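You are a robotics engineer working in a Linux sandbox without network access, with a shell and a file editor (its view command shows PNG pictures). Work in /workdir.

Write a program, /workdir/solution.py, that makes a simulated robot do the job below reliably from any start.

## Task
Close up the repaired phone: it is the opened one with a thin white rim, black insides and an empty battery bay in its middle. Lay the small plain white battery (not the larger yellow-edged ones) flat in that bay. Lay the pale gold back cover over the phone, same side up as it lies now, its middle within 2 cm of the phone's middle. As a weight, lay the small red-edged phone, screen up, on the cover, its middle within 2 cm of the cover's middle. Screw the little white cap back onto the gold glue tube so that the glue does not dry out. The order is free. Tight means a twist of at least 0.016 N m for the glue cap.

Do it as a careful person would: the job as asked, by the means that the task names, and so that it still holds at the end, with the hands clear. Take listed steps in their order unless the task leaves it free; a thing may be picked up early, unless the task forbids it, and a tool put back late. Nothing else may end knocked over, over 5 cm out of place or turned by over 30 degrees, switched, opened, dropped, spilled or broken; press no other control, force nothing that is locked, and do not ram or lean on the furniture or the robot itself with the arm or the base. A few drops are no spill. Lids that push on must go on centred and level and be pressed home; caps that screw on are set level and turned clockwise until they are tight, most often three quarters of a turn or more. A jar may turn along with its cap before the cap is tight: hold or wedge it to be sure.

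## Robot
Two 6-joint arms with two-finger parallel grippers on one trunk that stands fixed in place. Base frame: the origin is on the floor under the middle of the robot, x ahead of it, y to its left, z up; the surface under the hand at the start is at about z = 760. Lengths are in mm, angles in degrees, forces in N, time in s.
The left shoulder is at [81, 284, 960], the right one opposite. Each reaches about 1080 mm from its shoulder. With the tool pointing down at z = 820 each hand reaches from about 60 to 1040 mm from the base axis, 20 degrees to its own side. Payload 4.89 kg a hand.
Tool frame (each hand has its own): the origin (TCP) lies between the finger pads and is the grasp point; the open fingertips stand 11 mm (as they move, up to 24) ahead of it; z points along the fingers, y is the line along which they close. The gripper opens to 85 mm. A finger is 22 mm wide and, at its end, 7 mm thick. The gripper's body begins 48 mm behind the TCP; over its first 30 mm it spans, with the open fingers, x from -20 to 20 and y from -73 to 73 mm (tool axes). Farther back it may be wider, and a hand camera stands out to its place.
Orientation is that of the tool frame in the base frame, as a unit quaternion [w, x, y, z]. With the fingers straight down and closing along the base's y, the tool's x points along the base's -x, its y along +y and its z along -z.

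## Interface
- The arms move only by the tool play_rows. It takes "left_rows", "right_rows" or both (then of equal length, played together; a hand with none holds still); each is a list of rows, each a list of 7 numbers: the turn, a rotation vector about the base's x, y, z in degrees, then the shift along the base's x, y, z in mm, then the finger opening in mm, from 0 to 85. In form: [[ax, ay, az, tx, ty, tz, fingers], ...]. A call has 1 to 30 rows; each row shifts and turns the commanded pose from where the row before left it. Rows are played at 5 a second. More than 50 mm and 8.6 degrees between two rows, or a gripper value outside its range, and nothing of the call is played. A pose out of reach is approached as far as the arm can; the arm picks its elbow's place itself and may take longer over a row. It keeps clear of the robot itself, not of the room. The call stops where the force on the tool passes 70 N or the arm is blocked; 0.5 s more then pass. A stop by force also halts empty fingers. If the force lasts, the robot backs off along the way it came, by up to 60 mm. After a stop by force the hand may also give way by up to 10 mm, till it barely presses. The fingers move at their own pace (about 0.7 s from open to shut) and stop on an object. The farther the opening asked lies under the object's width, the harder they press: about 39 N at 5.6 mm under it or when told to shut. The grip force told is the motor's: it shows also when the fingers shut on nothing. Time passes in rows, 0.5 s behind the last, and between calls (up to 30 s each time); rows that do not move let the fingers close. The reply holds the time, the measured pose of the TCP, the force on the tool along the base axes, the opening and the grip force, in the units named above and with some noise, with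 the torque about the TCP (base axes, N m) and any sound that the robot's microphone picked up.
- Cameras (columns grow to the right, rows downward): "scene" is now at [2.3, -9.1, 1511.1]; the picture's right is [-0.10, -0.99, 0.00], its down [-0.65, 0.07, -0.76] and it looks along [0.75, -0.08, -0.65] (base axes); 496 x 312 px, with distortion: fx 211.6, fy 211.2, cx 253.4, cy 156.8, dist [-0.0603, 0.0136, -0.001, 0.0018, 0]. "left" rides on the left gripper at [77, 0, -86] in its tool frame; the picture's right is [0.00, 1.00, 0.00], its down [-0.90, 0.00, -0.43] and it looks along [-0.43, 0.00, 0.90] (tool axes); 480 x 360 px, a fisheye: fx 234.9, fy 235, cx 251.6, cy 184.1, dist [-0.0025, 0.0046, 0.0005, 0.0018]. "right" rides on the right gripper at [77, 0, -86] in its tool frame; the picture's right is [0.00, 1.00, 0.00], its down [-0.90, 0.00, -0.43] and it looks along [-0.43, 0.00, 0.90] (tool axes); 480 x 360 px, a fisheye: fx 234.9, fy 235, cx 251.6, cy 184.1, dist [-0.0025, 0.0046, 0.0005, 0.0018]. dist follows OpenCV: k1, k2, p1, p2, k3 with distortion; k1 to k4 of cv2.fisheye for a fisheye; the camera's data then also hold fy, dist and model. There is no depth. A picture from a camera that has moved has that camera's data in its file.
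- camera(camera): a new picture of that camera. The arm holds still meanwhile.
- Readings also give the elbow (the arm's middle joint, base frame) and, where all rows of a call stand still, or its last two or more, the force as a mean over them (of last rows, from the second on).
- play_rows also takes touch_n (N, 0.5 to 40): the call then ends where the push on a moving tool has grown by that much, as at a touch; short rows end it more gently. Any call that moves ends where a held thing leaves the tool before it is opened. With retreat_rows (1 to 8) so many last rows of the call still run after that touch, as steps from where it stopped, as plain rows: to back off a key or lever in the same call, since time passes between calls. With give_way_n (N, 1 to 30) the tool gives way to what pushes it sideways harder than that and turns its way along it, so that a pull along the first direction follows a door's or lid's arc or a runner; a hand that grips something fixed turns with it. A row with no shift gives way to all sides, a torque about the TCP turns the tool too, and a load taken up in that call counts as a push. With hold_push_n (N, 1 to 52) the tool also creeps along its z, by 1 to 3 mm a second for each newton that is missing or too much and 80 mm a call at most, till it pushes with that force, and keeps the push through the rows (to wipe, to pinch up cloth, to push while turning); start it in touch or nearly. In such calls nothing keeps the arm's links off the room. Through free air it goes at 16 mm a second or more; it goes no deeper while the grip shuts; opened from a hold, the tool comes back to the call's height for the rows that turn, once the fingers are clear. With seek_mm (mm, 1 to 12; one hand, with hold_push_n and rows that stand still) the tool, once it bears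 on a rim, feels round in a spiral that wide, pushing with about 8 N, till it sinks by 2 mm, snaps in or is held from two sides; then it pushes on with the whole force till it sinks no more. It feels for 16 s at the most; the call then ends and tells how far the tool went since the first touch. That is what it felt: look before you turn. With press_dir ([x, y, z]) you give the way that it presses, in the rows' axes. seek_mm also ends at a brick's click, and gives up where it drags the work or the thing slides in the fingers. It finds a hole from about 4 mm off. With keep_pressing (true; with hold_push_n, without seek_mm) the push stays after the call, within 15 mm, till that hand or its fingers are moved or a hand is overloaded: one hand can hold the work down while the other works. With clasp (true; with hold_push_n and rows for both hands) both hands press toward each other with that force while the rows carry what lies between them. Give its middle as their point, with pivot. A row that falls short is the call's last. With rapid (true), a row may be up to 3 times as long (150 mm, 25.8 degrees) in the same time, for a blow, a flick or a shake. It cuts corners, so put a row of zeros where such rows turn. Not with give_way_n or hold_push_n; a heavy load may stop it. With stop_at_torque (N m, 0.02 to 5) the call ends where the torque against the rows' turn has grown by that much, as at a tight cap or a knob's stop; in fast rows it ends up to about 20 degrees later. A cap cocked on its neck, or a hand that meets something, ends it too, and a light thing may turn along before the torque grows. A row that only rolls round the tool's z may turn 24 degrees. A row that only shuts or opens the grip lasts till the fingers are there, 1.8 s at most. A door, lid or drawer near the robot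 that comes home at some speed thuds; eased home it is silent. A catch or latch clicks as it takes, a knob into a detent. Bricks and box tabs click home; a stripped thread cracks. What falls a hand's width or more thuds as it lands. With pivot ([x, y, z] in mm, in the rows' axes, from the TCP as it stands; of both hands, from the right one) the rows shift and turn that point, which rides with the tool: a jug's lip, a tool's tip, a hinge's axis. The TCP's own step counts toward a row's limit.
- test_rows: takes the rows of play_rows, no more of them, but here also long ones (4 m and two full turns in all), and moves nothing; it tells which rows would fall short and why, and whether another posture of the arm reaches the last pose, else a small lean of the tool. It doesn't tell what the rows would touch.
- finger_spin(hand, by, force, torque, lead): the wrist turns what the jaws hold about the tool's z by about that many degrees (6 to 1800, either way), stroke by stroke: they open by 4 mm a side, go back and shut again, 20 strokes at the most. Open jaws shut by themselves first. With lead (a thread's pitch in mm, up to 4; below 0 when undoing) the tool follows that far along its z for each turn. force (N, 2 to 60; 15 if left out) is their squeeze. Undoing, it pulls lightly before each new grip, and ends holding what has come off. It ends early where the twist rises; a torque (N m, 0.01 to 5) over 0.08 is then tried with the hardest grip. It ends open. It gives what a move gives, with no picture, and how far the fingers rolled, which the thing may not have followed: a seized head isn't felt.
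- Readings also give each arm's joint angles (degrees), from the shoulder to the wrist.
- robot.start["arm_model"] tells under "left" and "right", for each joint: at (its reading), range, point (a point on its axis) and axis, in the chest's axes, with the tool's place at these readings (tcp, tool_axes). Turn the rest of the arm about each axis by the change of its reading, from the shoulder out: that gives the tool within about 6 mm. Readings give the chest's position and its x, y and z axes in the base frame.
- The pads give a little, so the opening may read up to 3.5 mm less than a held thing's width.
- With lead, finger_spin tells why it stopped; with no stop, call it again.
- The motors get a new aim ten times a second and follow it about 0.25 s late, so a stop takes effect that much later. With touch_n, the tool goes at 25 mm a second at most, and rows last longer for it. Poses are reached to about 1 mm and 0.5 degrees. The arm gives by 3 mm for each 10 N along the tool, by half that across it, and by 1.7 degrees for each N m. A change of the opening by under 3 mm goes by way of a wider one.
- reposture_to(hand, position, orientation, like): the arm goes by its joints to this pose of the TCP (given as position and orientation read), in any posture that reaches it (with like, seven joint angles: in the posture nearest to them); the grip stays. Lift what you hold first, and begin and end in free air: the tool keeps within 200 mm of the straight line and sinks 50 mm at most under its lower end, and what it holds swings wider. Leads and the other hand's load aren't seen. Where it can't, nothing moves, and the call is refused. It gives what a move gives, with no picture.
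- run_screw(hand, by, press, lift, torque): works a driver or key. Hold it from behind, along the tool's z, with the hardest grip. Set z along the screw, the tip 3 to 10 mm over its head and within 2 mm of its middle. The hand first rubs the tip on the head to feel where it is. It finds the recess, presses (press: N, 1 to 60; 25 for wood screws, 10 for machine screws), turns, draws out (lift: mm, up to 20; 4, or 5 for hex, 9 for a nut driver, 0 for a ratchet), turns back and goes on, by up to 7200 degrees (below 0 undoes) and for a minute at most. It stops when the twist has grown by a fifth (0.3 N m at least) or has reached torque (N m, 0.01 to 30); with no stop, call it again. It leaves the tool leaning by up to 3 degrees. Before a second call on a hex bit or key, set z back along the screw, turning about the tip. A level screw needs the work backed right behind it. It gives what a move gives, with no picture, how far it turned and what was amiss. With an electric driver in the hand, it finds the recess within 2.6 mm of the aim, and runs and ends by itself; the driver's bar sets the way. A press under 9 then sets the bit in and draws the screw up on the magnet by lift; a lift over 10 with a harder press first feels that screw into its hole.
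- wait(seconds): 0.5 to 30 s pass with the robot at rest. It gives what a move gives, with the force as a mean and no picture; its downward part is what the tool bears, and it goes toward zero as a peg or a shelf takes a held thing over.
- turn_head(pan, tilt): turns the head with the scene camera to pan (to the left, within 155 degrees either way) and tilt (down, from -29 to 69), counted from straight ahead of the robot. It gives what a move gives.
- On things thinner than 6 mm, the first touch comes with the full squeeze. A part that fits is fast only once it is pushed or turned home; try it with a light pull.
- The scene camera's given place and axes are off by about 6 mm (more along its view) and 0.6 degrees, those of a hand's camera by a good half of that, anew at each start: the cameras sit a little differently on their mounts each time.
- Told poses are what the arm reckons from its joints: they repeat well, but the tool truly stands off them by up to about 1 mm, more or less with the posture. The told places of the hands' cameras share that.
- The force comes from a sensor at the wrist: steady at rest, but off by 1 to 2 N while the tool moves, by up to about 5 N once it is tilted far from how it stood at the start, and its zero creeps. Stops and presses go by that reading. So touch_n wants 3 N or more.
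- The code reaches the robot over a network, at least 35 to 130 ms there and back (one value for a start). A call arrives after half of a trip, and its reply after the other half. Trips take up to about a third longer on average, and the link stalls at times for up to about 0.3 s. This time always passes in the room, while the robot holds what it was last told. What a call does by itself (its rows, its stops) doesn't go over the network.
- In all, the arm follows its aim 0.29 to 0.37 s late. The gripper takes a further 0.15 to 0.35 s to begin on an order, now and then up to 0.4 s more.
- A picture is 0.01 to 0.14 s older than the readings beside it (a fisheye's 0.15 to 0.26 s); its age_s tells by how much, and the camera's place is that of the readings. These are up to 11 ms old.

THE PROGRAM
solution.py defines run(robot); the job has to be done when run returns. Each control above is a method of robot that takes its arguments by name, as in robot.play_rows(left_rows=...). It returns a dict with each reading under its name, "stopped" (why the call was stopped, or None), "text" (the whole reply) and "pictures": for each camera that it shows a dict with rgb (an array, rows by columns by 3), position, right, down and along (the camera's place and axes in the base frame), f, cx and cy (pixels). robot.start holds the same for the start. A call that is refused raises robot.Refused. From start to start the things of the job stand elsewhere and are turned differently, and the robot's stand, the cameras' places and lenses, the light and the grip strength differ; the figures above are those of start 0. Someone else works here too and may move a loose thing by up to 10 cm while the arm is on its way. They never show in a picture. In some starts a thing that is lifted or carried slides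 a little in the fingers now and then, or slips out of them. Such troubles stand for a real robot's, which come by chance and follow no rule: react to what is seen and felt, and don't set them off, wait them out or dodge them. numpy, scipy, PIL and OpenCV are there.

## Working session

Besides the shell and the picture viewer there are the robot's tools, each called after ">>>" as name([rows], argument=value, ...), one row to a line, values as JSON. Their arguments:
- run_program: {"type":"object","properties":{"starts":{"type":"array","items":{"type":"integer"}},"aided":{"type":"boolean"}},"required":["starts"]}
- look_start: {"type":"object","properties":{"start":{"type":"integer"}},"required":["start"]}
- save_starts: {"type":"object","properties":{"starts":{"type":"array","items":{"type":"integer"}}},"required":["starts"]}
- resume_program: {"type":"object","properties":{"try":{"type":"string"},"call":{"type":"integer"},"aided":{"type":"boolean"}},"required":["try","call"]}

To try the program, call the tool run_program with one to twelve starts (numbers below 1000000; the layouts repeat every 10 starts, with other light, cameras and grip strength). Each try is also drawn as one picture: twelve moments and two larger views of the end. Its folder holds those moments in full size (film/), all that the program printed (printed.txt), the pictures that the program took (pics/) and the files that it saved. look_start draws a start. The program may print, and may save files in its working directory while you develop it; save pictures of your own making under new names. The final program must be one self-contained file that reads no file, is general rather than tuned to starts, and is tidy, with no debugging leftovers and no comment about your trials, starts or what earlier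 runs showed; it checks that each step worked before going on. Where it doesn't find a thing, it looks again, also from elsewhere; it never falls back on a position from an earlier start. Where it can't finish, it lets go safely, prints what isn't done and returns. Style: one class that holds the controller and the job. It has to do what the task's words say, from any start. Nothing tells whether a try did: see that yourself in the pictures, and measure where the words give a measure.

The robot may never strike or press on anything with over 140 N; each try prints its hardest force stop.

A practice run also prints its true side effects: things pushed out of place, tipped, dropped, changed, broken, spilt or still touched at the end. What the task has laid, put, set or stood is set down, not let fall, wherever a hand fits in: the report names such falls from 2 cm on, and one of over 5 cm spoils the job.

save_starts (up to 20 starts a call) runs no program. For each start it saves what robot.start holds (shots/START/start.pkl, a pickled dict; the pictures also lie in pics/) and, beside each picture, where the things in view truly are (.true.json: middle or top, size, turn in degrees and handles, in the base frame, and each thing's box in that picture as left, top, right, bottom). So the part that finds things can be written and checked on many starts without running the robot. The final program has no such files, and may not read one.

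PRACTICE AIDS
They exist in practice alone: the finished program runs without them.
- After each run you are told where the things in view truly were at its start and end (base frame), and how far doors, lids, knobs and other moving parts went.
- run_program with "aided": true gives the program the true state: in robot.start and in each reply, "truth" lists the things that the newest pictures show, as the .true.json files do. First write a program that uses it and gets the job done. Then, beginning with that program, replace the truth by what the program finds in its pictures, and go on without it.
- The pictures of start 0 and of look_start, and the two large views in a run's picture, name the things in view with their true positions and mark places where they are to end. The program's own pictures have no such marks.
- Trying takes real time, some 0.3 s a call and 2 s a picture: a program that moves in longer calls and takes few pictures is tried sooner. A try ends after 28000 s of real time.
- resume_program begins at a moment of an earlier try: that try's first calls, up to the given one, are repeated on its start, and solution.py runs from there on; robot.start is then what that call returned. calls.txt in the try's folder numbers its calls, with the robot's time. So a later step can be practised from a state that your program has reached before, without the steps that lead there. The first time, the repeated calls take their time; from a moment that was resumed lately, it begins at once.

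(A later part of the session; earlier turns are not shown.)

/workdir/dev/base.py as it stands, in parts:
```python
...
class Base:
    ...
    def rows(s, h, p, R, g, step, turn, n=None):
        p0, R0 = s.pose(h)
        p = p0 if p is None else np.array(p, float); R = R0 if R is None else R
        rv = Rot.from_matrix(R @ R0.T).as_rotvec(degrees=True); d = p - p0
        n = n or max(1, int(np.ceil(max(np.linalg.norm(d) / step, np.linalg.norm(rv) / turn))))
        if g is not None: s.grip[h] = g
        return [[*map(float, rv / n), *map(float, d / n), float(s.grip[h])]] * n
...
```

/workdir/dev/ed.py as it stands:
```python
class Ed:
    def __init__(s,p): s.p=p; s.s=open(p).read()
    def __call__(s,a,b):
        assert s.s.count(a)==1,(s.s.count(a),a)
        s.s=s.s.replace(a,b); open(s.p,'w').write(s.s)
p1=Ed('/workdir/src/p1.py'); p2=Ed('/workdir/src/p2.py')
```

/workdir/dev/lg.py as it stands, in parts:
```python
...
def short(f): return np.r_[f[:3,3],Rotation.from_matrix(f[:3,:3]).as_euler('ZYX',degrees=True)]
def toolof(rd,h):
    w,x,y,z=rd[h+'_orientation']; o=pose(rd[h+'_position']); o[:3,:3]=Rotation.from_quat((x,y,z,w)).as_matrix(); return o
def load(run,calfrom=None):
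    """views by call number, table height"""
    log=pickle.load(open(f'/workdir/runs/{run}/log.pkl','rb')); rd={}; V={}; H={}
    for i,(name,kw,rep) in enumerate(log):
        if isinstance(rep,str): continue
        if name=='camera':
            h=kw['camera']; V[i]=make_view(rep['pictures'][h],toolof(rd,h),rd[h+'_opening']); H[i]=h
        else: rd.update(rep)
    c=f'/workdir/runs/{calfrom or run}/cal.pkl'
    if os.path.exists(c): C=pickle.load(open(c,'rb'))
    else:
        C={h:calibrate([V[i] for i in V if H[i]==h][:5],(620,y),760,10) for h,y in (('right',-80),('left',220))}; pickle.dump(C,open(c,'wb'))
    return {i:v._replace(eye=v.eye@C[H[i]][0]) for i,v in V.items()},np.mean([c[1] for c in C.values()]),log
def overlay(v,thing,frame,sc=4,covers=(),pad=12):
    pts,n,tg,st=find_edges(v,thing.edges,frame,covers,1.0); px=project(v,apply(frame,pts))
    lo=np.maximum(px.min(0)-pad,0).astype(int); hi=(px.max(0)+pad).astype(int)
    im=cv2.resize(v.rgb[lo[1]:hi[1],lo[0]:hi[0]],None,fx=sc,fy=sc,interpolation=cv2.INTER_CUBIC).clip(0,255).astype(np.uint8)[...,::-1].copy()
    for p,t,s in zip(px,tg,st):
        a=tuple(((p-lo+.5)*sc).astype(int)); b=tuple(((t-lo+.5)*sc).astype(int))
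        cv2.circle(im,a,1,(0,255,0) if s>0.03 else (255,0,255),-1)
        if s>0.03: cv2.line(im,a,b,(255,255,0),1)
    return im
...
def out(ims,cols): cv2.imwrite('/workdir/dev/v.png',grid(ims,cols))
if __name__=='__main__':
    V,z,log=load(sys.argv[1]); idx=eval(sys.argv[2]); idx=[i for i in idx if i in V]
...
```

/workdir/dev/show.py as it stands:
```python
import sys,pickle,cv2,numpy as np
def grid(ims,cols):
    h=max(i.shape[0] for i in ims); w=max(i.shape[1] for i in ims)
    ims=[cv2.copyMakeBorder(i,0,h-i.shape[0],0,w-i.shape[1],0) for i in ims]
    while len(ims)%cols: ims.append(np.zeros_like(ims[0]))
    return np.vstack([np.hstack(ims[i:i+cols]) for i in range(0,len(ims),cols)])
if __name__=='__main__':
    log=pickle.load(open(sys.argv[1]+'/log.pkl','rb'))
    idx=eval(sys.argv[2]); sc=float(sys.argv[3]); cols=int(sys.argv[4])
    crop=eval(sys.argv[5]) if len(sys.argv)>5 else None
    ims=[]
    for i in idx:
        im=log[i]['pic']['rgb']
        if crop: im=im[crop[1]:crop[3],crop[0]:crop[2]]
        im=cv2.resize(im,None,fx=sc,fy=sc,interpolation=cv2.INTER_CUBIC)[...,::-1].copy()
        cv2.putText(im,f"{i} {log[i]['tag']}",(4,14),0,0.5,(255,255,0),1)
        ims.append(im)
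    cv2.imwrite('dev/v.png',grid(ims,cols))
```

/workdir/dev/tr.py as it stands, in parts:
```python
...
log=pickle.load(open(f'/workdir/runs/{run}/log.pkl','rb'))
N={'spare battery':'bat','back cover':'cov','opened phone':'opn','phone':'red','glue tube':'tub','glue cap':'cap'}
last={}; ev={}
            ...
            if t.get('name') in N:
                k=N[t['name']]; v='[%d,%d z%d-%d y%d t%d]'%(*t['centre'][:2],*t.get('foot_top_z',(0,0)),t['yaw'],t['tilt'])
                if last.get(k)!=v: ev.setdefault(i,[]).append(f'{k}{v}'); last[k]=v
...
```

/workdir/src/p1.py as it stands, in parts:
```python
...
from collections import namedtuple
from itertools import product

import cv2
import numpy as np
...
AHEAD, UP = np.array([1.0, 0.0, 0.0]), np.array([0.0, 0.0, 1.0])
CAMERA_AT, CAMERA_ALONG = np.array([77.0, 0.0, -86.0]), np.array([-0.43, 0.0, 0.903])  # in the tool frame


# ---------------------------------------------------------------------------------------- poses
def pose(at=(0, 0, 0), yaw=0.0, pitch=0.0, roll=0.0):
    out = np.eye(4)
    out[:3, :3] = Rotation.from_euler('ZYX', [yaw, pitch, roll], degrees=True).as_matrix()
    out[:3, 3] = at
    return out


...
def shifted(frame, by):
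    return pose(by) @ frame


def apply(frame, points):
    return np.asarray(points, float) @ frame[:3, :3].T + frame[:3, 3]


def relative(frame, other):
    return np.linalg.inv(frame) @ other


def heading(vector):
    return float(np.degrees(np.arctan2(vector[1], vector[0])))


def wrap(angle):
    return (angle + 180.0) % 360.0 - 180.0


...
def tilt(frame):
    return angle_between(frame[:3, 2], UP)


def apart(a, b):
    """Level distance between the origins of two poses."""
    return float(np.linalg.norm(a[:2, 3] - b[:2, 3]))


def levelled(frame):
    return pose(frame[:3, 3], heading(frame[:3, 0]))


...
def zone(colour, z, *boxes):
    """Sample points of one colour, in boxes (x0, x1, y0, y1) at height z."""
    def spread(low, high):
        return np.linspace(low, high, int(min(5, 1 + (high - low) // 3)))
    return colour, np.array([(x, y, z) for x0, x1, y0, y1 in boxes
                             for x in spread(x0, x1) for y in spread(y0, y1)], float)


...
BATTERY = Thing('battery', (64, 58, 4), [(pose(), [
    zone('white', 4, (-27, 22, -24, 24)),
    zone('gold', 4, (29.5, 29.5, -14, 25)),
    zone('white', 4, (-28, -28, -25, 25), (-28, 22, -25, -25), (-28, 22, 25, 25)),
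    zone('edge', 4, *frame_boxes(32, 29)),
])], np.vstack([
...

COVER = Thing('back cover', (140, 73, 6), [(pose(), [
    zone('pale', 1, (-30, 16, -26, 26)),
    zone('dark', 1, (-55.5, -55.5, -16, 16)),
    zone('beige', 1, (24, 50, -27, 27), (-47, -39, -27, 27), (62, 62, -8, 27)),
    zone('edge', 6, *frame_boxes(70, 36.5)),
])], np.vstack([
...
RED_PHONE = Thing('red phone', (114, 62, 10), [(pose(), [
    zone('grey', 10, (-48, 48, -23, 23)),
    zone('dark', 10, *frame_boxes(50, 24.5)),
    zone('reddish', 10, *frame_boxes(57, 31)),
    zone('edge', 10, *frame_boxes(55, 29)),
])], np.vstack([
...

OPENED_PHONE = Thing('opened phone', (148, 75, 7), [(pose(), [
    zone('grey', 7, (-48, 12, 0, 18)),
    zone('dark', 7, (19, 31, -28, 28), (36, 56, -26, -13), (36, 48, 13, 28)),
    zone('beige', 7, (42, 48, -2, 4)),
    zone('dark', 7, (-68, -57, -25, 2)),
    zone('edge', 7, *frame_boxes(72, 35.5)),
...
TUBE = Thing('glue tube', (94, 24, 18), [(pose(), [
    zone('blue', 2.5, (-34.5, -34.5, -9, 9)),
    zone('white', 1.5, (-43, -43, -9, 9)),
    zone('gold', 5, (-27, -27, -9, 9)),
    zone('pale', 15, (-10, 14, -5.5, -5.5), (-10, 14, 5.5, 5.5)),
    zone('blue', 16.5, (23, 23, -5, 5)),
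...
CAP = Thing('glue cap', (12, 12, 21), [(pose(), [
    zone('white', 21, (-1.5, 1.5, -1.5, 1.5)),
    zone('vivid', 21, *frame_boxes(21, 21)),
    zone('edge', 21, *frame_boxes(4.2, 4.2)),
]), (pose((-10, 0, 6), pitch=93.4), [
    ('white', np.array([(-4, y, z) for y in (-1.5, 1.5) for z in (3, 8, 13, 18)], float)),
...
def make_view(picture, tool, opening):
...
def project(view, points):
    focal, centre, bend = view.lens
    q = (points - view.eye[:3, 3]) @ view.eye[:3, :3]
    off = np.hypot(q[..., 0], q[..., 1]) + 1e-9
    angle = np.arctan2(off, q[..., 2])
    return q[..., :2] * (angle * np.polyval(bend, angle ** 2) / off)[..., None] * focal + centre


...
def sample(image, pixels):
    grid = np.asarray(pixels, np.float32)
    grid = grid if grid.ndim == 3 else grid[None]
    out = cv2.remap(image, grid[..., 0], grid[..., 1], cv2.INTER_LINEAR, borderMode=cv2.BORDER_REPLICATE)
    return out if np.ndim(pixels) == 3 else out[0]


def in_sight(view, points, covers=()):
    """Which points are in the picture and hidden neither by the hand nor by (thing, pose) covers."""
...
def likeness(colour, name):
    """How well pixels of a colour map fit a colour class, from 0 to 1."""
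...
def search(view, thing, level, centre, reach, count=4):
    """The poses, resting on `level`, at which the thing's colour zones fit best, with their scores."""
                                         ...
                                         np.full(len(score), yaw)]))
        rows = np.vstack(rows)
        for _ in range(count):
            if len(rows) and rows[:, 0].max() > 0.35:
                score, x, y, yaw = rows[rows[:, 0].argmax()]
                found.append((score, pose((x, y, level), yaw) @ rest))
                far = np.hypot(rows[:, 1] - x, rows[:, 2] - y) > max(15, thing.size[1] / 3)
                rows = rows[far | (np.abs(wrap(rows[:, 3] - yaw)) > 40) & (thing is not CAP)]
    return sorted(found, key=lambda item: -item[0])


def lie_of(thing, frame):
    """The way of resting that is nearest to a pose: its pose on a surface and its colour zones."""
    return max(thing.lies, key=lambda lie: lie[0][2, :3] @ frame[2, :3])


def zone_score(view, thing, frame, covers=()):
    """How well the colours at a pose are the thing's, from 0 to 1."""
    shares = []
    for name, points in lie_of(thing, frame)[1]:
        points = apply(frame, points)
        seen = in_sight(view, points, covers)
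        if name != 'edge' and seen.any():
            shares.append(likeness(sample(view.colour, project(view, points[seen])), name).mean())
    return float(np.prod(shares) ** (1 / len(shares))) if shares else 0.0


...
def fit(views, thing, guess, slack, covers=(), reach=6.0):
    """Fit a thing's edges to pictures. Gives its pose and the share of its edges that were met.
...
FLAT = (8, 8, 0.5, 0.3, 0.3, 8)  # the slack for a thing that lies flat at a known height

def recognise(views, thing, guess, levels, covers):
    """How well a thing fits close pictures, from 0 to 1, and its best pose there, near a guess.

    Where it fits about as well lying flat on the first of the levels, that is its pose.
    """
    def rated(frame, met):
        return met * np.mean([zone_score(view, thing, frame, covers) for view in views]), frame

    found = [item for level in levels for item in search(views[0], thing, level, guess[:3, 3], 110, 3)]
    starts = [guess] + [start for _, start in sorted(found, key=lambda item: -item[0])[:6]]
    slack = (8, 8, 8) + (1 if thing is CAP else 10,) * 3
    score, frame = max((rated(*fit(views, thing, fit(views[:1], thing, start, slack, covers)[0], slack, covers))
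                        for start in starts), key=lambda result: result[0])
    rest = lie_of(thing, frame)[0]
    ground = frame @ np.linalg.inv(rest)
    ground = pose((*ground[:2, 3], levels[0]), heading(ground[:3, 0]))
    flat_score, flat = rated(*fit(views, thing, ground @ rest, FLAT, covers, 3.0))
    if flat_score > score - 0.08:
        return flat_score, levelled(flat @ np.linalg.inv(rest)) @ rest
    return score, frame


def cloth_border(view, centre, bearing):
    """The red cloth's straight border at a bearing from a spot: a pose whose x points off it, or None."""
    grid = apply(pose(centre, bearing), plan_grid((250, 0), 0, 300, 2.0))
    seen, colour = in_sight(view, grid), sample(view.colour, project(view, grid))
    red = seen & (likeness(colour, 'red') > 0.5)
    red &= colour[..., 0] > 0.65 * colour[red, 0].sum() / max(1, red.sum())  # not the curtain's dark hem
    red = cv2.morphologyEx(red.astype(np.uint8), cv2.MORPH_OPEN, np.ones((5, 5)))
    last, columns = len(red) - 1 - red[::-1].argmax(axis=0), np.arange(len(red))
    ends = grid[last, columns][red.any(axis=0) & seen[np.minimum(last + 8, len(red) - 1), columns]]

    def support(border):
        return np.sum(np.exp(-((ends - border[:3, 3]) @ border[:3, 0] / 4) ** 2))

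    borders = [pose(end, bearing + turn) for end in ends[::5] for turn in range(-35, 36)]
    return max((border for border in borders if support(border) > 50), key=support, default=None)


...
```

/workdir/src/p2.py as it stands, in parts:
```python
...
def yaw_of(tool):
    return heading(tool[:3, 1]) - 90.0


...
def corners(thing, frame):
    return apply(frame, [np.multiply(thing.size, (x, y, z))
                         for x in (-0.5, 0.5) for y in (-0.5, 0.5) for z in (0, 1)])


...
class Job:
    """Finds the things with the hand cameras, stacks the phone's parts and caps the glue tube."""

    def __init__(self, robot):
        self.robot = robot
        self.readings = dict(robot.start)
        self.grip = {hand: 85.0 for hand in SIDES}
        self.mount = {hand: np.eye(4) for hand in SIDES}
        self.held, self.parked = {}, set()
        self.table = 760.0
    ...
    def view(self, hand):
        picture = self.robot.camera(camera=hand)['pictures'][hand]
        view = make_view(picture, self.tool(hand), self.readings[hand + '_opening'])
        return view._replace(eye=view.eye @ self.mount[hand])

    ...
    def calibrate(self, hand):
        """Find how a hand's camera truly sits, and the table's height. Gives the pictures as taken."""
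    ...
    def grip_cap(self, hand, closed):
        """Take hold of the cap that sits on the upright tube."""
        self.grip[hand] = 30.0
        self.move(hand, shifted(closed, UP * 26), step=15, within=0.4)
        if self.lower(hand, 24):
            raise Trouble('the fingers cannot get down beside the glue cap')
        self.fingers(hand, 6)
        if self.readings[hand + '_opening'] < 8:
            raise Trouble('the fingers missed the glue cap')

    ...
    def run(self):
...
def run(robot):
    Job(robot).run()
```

```bash
cd /workdir; cp src/p1.py dev/p1_v2.py; cp src/p2.py dev/p2_v2.py; cat > dev/e1.py <<'E'
from ed import *
p1('''        if name != 'edge' and seen.any():
            shares.append(likeness(sample(view.colour, project(view, points[seen])), name).mean())
    return float(np.prod(shares) ** (1 / len(shares))) if shares else 0.0''','''        if name != 'edge' and seen.mean() > 0.4:
            shares.append(likeness(sample(view.colour, project(view, points[seen])), name).mean())
    return float(np.prod(shares) ** (1 / len(shares))) if shares else 0.8''')
p1("zone('grey', 7, (-48, 12, 0, 18)),","zone('grey', 7, (-48, 4, 0, 18)),")
s=p1.s; a=s.index('def recognise('); b=s.index('def cloth_border')
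p1(s[a:b],'''def recognise(views, thing, guess, levels, covers):
    """How well a thing fits close pictures, from 0 to 1, and its best pose there, near a guess.

    Where it fits about as well lying flat on one of the levels, that is its pose.
    """
    def rated(frame, met):
        points = apply(frame, thing.edges[:, :3])
        shown = np.mean([in_sight(view, points, covers).mean() for view in views])
        colours = np.mean([zone_score(view, thing, frame, covers) for view in views])
        return met * colours * min(1.0, shown / 0.6) * (points[:, 2].min() > min(levels) - 7), frame

    def loose(start):
        slack = (8, 8, 8) + (1 if thing is CAP else 10,) * 3
        return rated(*fit(views, thing, fit(views[:1], thing, start, slack, covers)[0], slack, covers))

    def flat(start, level):
        rest = lie_of(thing, start)[0]
        ground = start @ np.linalg.inv(rest)
        ground = pose((*ground[:2, 3], level), heading(ground[:3, 0]))
        frame, met = fit(views, thing, ground @ rest, FLAT, covers, 3.0)
        return rated(levelled(frame @ np.linalg.inv(rest)) @ rest, met)

    found = [item for level in (min(levels), min(levels) + 17)
             for item in search(views[0], thing, level, guess[:3, 3], 110, 3)]
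    starts = [guess] + [start for _, start in sorted(found, key=SCORE, reverse=True)[:6]]
    score, frame = max(map(loose, starts), key=SCORE)
    flat_score, flat_frame = max((flat(*pair) for pair in product((frame, guess), levels)), key=SCORE)
    return (flat_score, flat_frame) if flat_score > 0.85 * score else (score, frame)


''')
p1("from itertools import product\n","from itertools import product\nfrom operator import itemgetter\n")
p1("# in the tool frame\n","# in the tool frame\nSCORE = itemgetter(0)  # of a pair of a score and what has earned it\n")
p1("return sorted(found, key=lambda item: -item[0])","return sorted(found, key=SCORE, reverse=True)")
E
cd dev; python3 e1.py; cat > bench.py <<'E'
"""offline recognise bench on aided runs: bench.py run[,run] [names]"""
from lg import *
import multiprocessing as mp
N={'spare battery':BATTERY,'back cover':COVER,'opened phone':OPENED_PHONE,'phone':RED_PHONE,'glue tube':TUBE,'glue cap':CAP}
def tpose(th,t):
    c=np.array(t['centre']); yaw=t['yaw']+90
    if th is TUBE: return pose((c[0],c[1],760),yaw)
    if th is CAP: return pose((c[0],c[1],760),0)
    f=pose(c-UP*th.size[2]/2,yaw)
    if t['tilt']<2: f[2,3]=t['foot_top_z'][0]+(0.7 if th is not OPENED_PHONE and t['foot_top_z'][0]>770 else 0)
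    return f@pose((-2.4,0,0)) if th is BATTERY else f
def cases(run):
    V,z,log=load(run); last={}; out=[]; seen=set()
    for i,(n,kw,rep) in enumerate(log):
        if not isinstance(rep,dict): continue
        for t in rep.get('truth') or []:
            if t.get('name') in N and (t['name']!='phone' or t['size'][0]==62): last[t['name']]=t
        if n=='camera' and i-2 in V and i>30 and V[i].opening>80:
            d=relative(V[i-2].tool,V[i].tool)[:3,3]
            if np.abs(d-(25,-60,0)).max()<4:
                spot=apply(V[i].tool,(20,30,72))
                key=(tuple((spot[:2]/25).round()),round(yaw_of(V[i].tool)/40),str([(k,t['centre']) for k,t in last.items() if np.hypot(*(spot[:2]-t['centre'][:2]))<130]))
                if key not in seen: seen.add(key); out.append((i,[V[i-2],V[i]],spot,dict(last),z))
    return out
def one(a):
    run,(i,views,spot,last,z),names=a; rows=[]
    for k,th in N.items():
        if k not in last or (names and th.name.split()[-1] not in names and th.name.split()[0] not in names): continue
        t=last[k]; f=tpose(th,t); d=np.hypot(*(spot[:2]-t['centre'][:2]))
        cov=[(N[o],tpose(N[o],u)) for o,u in last.items() if o!=k and N[o] in (BATTERY,COVER,RED_PHONE) and u['centre'][2]>t['centre'][2]+1]
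        levels=[z,z+12]+({BATTERY.name:[z+16,z+19],COVER.name:[z+19.5],RED_PHONE.name:[z+20.5]}.get(th.name,[]))
        if d<45:
            g=shifted(f,(1,-1,0))
            s,p=recognise(views,th,g,levels,cov); e=corners(th,p).mean(0)-t['centre']+(p[:3,0]*2.4 if th is BATTERY else 0)
            over=[o.name[:3] for o,u in cov if apart(u,f)<70]
            rows.append(f'T {th.name:12s} {s:.2f} {run[4:]}:{i} e={e} yaw{wrap(heading(p[:3,0])-t["yaw"]-90):.0f} tilt {tilt(p):.0f}/{t["tilt"]} {over or ""}')
        elif d>220 and names:
            s,p=recognise(views,th,pose(spot),levels,cov)
            if s>0.4: rows.append(f'F {th.name:12s} {s:.2f} {run[4:]}:{i} {short(p)}')
    return rows
if __name__=='__main__':
    names=sys.argv[2].split(',') if len(sys.argv)>2 else None
    jobs=[(r,c,names) for r in sys.argv[1].split(',') for c in cases(r)]
    cv2.setNumThreads(1)
    with mp.Pool(2) as P: rows=sum(P.map(one,jobs,1),[])
    print(len(jobs),'cases'); print('\n'.join(r.replace('  ',' ') for r in sorted(rows)))
E
export OMP_NUM_THREADS=1 OPENBLAS_NUM_THREADS=1; time python3 bench.py 015_start32,015_start33,015_start34,015_start39 > b1.txt; grep -E "battery|cover" b1.txt | cut -c1-110
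```

```text
bash:  3499 Killed                     python3 bench.py 015_start32,015_start33,015_start34,015_start39 > b1.txt

real	1m49.668s
user	0m8.694s
sys	0m40.688s
```

```bash
cd /workdir/dev; free -m | head -2; python3 - <<'E'
s=open('lg.py').read()
a=s.index('def load('); b=s.index('def overlay')
s=s[:a]+'''class Lazy:
    def __init__(s): s.d={}; s.m={}
    def __contains__(s,i): return i in s.d
    def __iter__(s): return iter(s.d)
    def tool(s,i): return s.d[i][1]
    def raw(s,i): return make_view(*s.d[i][:3])
    def __getitem__(s,i):
        v=s.raw(i); return v._replace(eye=v.eye@s.m[s.d[i][3]])
def load(run,calfrom=None):
    """views by call number, table height"""
    log=pickle.load(open(f'/workdir/runs/{run}/log.pkl','rb')); rd={}; V=Lazy()
    for i,(name,kw,rep) in enumerate(log):
        if isinstance(rep,str): continue
        if name=='camera':
            h=kw['camera']; V.d[i]=(rep['pictures'][h],toolof(rd,h),rd[h+'_opening'],h)
        else: rd.update(rep)
    c=f'/workdir/runs/{calfrom or run}/cal.pkl'
    if os.path.exists(c): C=pickle.load(open(c,'rb'))
    else:
        C={h:calibrate([V.raw(i) for i in [i for i in V if V.d[i][3]==h][:5]],(620,y),760.3,0.3) for h,y in (('right',-80),('left',220))}; pickle.dump(C,open(c,'wb'))
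    V.m={h:C[h][0] for h in C}
    return V,np.mean([c[1] for c in C.values()]),log
'''+s[b:]
open('lg.py','w').write(s)
s=open('bench.py').read()
s=s.replace("V[i].opening>80","V.d[i][2]>80").replace("V[i-2].tool","V.tool(i-2)").replace("V[i].tool","V.tool(i)")
s=s.replace("out.append((i,[V[i-2],V[i]],spot,dict(last),z))","out.append((i,[(V.d[j],V.m[V.d[j][3]]) for j in (i-2,i)],spot,dict(last),z))")
s=s.replace("rows=[]\n    for k,th","rows=[]\n    views=[make_view(*d[:3]) for d,m in views]; views=[v._replace(eye=v.eye@m[1]) for v,m in zip(views,a[1][1])]\n    for k,th")
s=s.replace("def cases(run):\n","def cases(run):\n    c=f'/workdir/runs/{run}/cases.pkl'\n    if not os.path.exists(c): pickle.dump(cases0(run),open(c,'wb'))\n    return pickle.load(open(c,'rb'))\ndef cases0(run):\n")
open('bench.py','w').write(s)
E
rm -f ../runs/015*/cal.pkl; export OMP_NUM_THREADS=1 OPENBLAS_NUM_THREADS=1; time python3 bench.py 015_start32,015_start33,015_start34,015_start39 > b1.txt; head -1 b1.txt; grep -E "battery|cover" b1.txt | cut -c1-110
```

```text
               total        used        free      shared  buff/cache   available
Mem:            3984         277        3805          13          50        3706
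216 cases
T back cover  0.24 start33:457 e=[ 3.4  0.8 -10.9] yaw2 tilt 0/16 
T back cover  0.25 start33:394 e=[ 5.4 -2.9 -3.5] yaw-1 tilt 0/16 
T back cover  0.29 start33:951 e=[47.7 1.5 -3.8] yaw1 tilt 0/16 
T back cover  0.32 start33:331 e=[37.1 2.4 -3.3] yaw-178 tilt 0/16 
T back cover  0.36 start33:335 e=[ 1.1 1.2 -2. ] yaw-2 tilt 17/16 
T back cover  0.38 start33:398 e=[69.1 0.7 -0.3] yaw175 tilt 16/16 
T back cover  0.40 start33:643 e=[ 1.3 -0.1 -4.2] yaw1 tilt 20/16 
T back cover  0.46 start34:277 e=[-0.6 -2.1 -2.1] yaw0 tilt 0/1 ['red']
T back cover  0.49 start34:209 e=[ 0.1 0.5 -2.1] yaw1 tilt 0/1 ['red']
T back cover  0.51 start34:205 e=[ 0.1 2. -1.8] yaw0 tilt 0/1 ['red']
T back cover  0.54 start33:236 e=[ 0.3 0.1 -7.7] yaw180 tilt 0/1 ['red']
T back cover  0.54 start39:153 e=[ 0.6 -0. -8.8] yaw0 tilt 0/1 ['red']
T back cover  0.55 start34:149 e=[-0.  2. -2.2] yaw0 tilt 0/1 ['red']
T back cover  0.57 start34:473 e=[-0.1 2.1 -2.2] yaw0 tilt 0/1 ['red']
T back cover  0.59 start34:145 e=[-0.  0.9 -2.4] yaw0 tilt 0/1 ['red']
T back cover  0.60 start34:124 e=[ 0.4 -0.4 -2.5] yaw0 tilt 0/0 
T back cover  0.63 start34:849 e=[ 0.  1.9 -1.9] yaw0 tilt 0/1 ['red']
T back cover  0.64 start33:213 e=[ 0.5 -0.9 -0.8] yaw1 tilt 0/0 
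T back cover  0.64 start39:128 e=[ 0.2 0.8 -1.6] yaw1 tilt 0/0 
T back cover  0.73 start33:166 e=[ 0.1 -1.1 -0.2] yaw1 tilt 0/0 
T back cover  0.79 start33:123 e=[-0.5 -1.3 -0.3] yaw0 tilt 0/0 
T back cover  0.80 start33:146 e=[-1. -0.8 -0.5] yaw1 tilt 9/9 
T back cover  0.84 start34:103 e=[ 0.6 -0.6 -1.7] yaw0 tilt 0/0 
T back cover  0.90 start39:111 e=[ 0.9 0.5 -1.6] yaw0 tilt 0/0 
T battery   0.01 start33:236 e=[ 0.3 11.4 3. ] yaw96 tilt 0/0 ['bac', 'red']
T battery   0.15 start33:457 e=[-0.2 0. -0. ] yaw-1 tilt 0/0 ['bac']
T battery   0.20 start34:209 e=[-26.6 78.3 -6.1] yaw41 tilt 23/0 ['bac', 'red']
T battery   0.23 start34:124 e=[ 19. 105.7 -5.2] yaw-156 tilt 0/0 ['bac']
T battery   0.23 start34:145 e=[ 15.9 107.4 -5.3] yaw-165 tilt 0/0 ['bac', 'red']
T battery   0.23 start39:128 e=[29.8 70.3 -5. ] yaw-87 tilt 0/0 ['bac']
T battery   0.24 start34:473 e=[-28.2 73.  -1.4] yaw26 tilt 0/0 ['bac', 'red']
T battery   0.25 start33:643 e=[-26.9 -52.7 -4.1] yaw90 tilt 0/0 ['bac']
T battery   0.25 start34:205 e=[-40.9 113.5 -19.5] yaw29 tilt 7/0 ['bac', 'red']
T battery   0.27 start33:453 e=[-2.5 3.3 14.2] yaw1 tilt 15/0 ['bac']
T battery   0.27 start34:149 e=[-36.5 91.5 -5.3] yaw27 tilt 0/0 ['bac', 'red']
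T battery   0.27 start39:153 e=[-28.9 79.8 -5. ] yaw26 tilt 0/0 ['bac', 'red']
T battery   0.29 start33:479 e=[ 0.2 -4.5 1.6] yaw-1 tilt 9/0 ['bac']
T battery   0.29 start34:849 e=[ 14.2 112.3  1.7] yaw-154 tilt 0/0 ['bac', 'red']
T battery   0.30 start33:398 e=[-25.8 -59.6 -16. ] yaw90 tilt 0/0 ['bac']
T battery   0.30 start33:683 e=[ 0.1 33.4 -4. ] yaw90 tilt 0/0 ['bac']
T battery   0.31 start33:483 e=[ 0. -0.7 2.9] yaw0 tilt 0/0 ['bac']
T battery   0.31 start33:525 e=[-25.9 -54.8  2.9] yaw89 tilt 0/0 ['bac']
T battery   0.32 start33:273 e=[-5.2 4.2 21.5] yaw1 tilt 10/0 ['bac']
T battery   0.33 start33:261 e=[0.8 0.6 3. ] yaw0 tilt 0/0 ['bac']
T battery   0.33 start33:521 e=[ 0.9 -0.4 6. ] yaw0 tilt 2/0 ['bac']
T battery   0.33 start34:277 e=[ -8.5 -52.8 -5.3] yaw74 tilt 0/0 ['bac', 'red']
T battery   0.36 start33:277 e=[-0.1 0.5 0.1] yaw-0 tilt 0/0 ['bac']
T battery   0.36 start33:394 e=[-27.4 74.5 -1.4] yaw-89 tilt 13/0 ['bac']
T battery   0.37 start33:213 e=[-27.1 -60.5 -16. ] yaw89 tilt 0/0 ['bac']
T battery   0.38 start33:331 e=[-2.  3.5 12.9] yaw1 tilt 7/0 ['bac']
T battery   0.38 start33:335 e=[-26.6 -56.5 -6.4] yaw89 tilt 10/0 ['bac']
T battery   0.42 start33:951 e=[-26.5 -50.1 -4. ] yaw90 tilt 0/0 ['bac']
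T battery   0.44 start33:555 e=[-26.2 -59.2  0.6] yaw88 tilt 15/0 ['bac']
T battery   0.54 start33:265 e=[ 3.5 -3.2 -0.1] yaw1 tilt 17/0 ['bac']
T battery   0.64 start33:187 e=[ 0.5 -0.6 -0.2] yaw1 tilt 0/0 
T battery   0.70 start33:119 e=[-0.1 -0.9 -0. ] yaw1 tilt 0/0 
T battery   0.76 start33:191 e=[ 0.6 -0.5 -0.2] yaw0 tilt 0/0 
T battery   0.78 start33:115 e=[-0.2 -1.3 -0.3] yaw1 tilt 0/0 
T battery   0.78 start33:54 e=[ 0.4 -0.7 -0.1] yaw-0 tilt 0/0 
T battery   0.80 start32:241 e=[-0.  0.3 -1.1] yaw0 tilt 0/0 
T battery   0.80 start33:170 e=[ 0.3 -0.7 -0.1] yaw1 tilt 0/0 
T battery   0.81 start32:169 e=[ 0.2 0.1 -1.6] yaw-0 tilt 0/2 
T battery   0.81 start32:407 e=[ 0.1 0.1 -1.3] yaw-0 tilt 0/0 
T battery   0.81 start33:77 e=[-0. -0.9 -0.1] yaw-0 tilt 0/0 
T battery   0.82 start32:207 e=[ 0.1 -0.1 -1.2] yaw-0 tilt 0/0 
T battery   0.82 start33:81 e=[-0.1 -0.6 -0.1] yaw-0 tilt 0/0 
T battery   0.84 start32:73 e=[ 0.2 -0.2 -1.6] yaw-0 tilt 0/3 
T battery   0.85 start32:114 e=[-0. -0.4 -1.5] yaw-0 tilt 0/3 
T battery   0.86 start32:237 e=[-0.2 0.5 -1.2] yaw0 tilt 0/0 
T battery   0.86 start33:174 e=[ 0.3 -1.1 -0.2] yaw1 tilt 0/0 
T battery   0.87 start32:100 e=[-0.3 -0.1 -1.7] yaw-1 tilt 0/3 
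T battery   0.87 start32:136 e=[-1.  0.3 -1.4] yaw-0 tilt 0/2 
T battery   0.87 start32:153 e=[-0.2 0.7 -1.4] yaw-1 tilt 0/2 
T battery   0.87 start32:173 e=[-0.  0.2 -1.6] yaw-0 tilt 0/2 
T battery   0.87 start32:185 e=[-1.1 0.7 -1.4] yaw-1 tilt 0/2 
T battery   0.87 start33:96 e=[ 0.3 -0.7 -0.1] yaw0 tilt 0/0 
T battery   0.88 start32:140 e=[-1.4 0.4 -1.6] yaw-0 tilt 0/2 
T battery   0.88 start32:157 e=[-0.2 0.8 -1.7] yaw-1 tilt 0/2 
T battery   0.88 start32:189 e=[-1.2 0.6 -1.7] yaw-1 tilt 0/2 
T battery   0.88 start32:77 e=[1. 0.3 0.9] yaw0 tilt 0/3 
T battery   0.89 start33:100 e=[ 0.2 -0.4 -0.2] yaw0 tilt 0/0 
T battery   0.90 start32:96 e=[-0.3 -0.1 -1.6] yaw-0 tilt 0/3 
T battery   0.91 start39:82 e=[ 0.4 -0.5 -1.1] yaw1 tilt 0/0 
T battery   0.92 start39:54 e=[ 1.3 0.1 -1.4] yaw-0 tilt 0/0 
T battery   0.92 start39:74 e=[ 1. -0.7 -1.5] yaw1 tilt 0/0 
T battery   0.96 start34:77 e=[ 0.4 0.1 -1.8] yaw0 tilt 0/0 
T battery   0.97 start34:54 e=[ 0.3 -1.1 -1.6] yaw0 tilt 0/0 
T battery   0.97 start34:81 e=[ 0.2 -0.4 -1.7] yaw0 tilt 0/0 
T battery   0.97 start39:103 e=[ 0.5 0.7 -1.5] yaw0 tilt 0/0 
T battery   0.98 start32:118 e=[ 0.1 -0.5 -1.7] yaw-0 tilt 0/3 
T battery   0.99 start39:107 e=[ 0.3 0.9 -1.3] yaw0 tilt 0/0 
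T battery   1.00 start32:54 e=[-0.9 0.5 -1. ] yaw-0 tilt 0/0 
real	1m4.573s
user	1m56.348s
sys	0m1.344s
```

```bash
cd /workdir/dev; cat > t1.py <<'E'
from bench import *
ims=[]
for run,idx in (('015_start34',124),('015_start33',213),('015_start39',128),('015_start34',145)):
    for i,vs,spot,last,z in cases(run):
        if i!=idx: continue
        views=[make_view(*d[:3]) for d,m in vs]; views=[v._replace(eye=v.eye@m[1]) for v,m in zip(views,vs)]
        f=tpose(COVER,last['back cover']); f[2,3]=z+19.3
        cov=[(RED_PHONE,tpose(RED_PHONE,last['phone']))]
        f,met=fit(views,COVER,f,FLAT,cov,3.0)
        print(run,i,short(f),met,[zone_score(v,COVER,f,cov) for v in views])
        ims+=[overlay(v,COVER,f,3,cov) for v in views]
out(ims,4)
E
python3 t1.py
```

```text
015_start34 124 [823.4 126.7 777.4   0.4  -0.   -0.1] 0.7292490118577075 [0.7681098580360413, 0.8940685391426086]
015_start33 213 [821.4 123.1 779.1   0.6  -0.1  -0. ] 0.7485148514851485 [0.7649163603782654, 0.9422023892402649]
015_start39 128 [924.2 227.8 778.3   0.5  -0.   -0. ] 0.7727272727272727 [0.8132621645927429, 0.8176066875457764]
015_start34 145 [824.  126.8 777.5   0.2   0.    0. ] 0.7244094488188977 [0.8, 0.8]
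```

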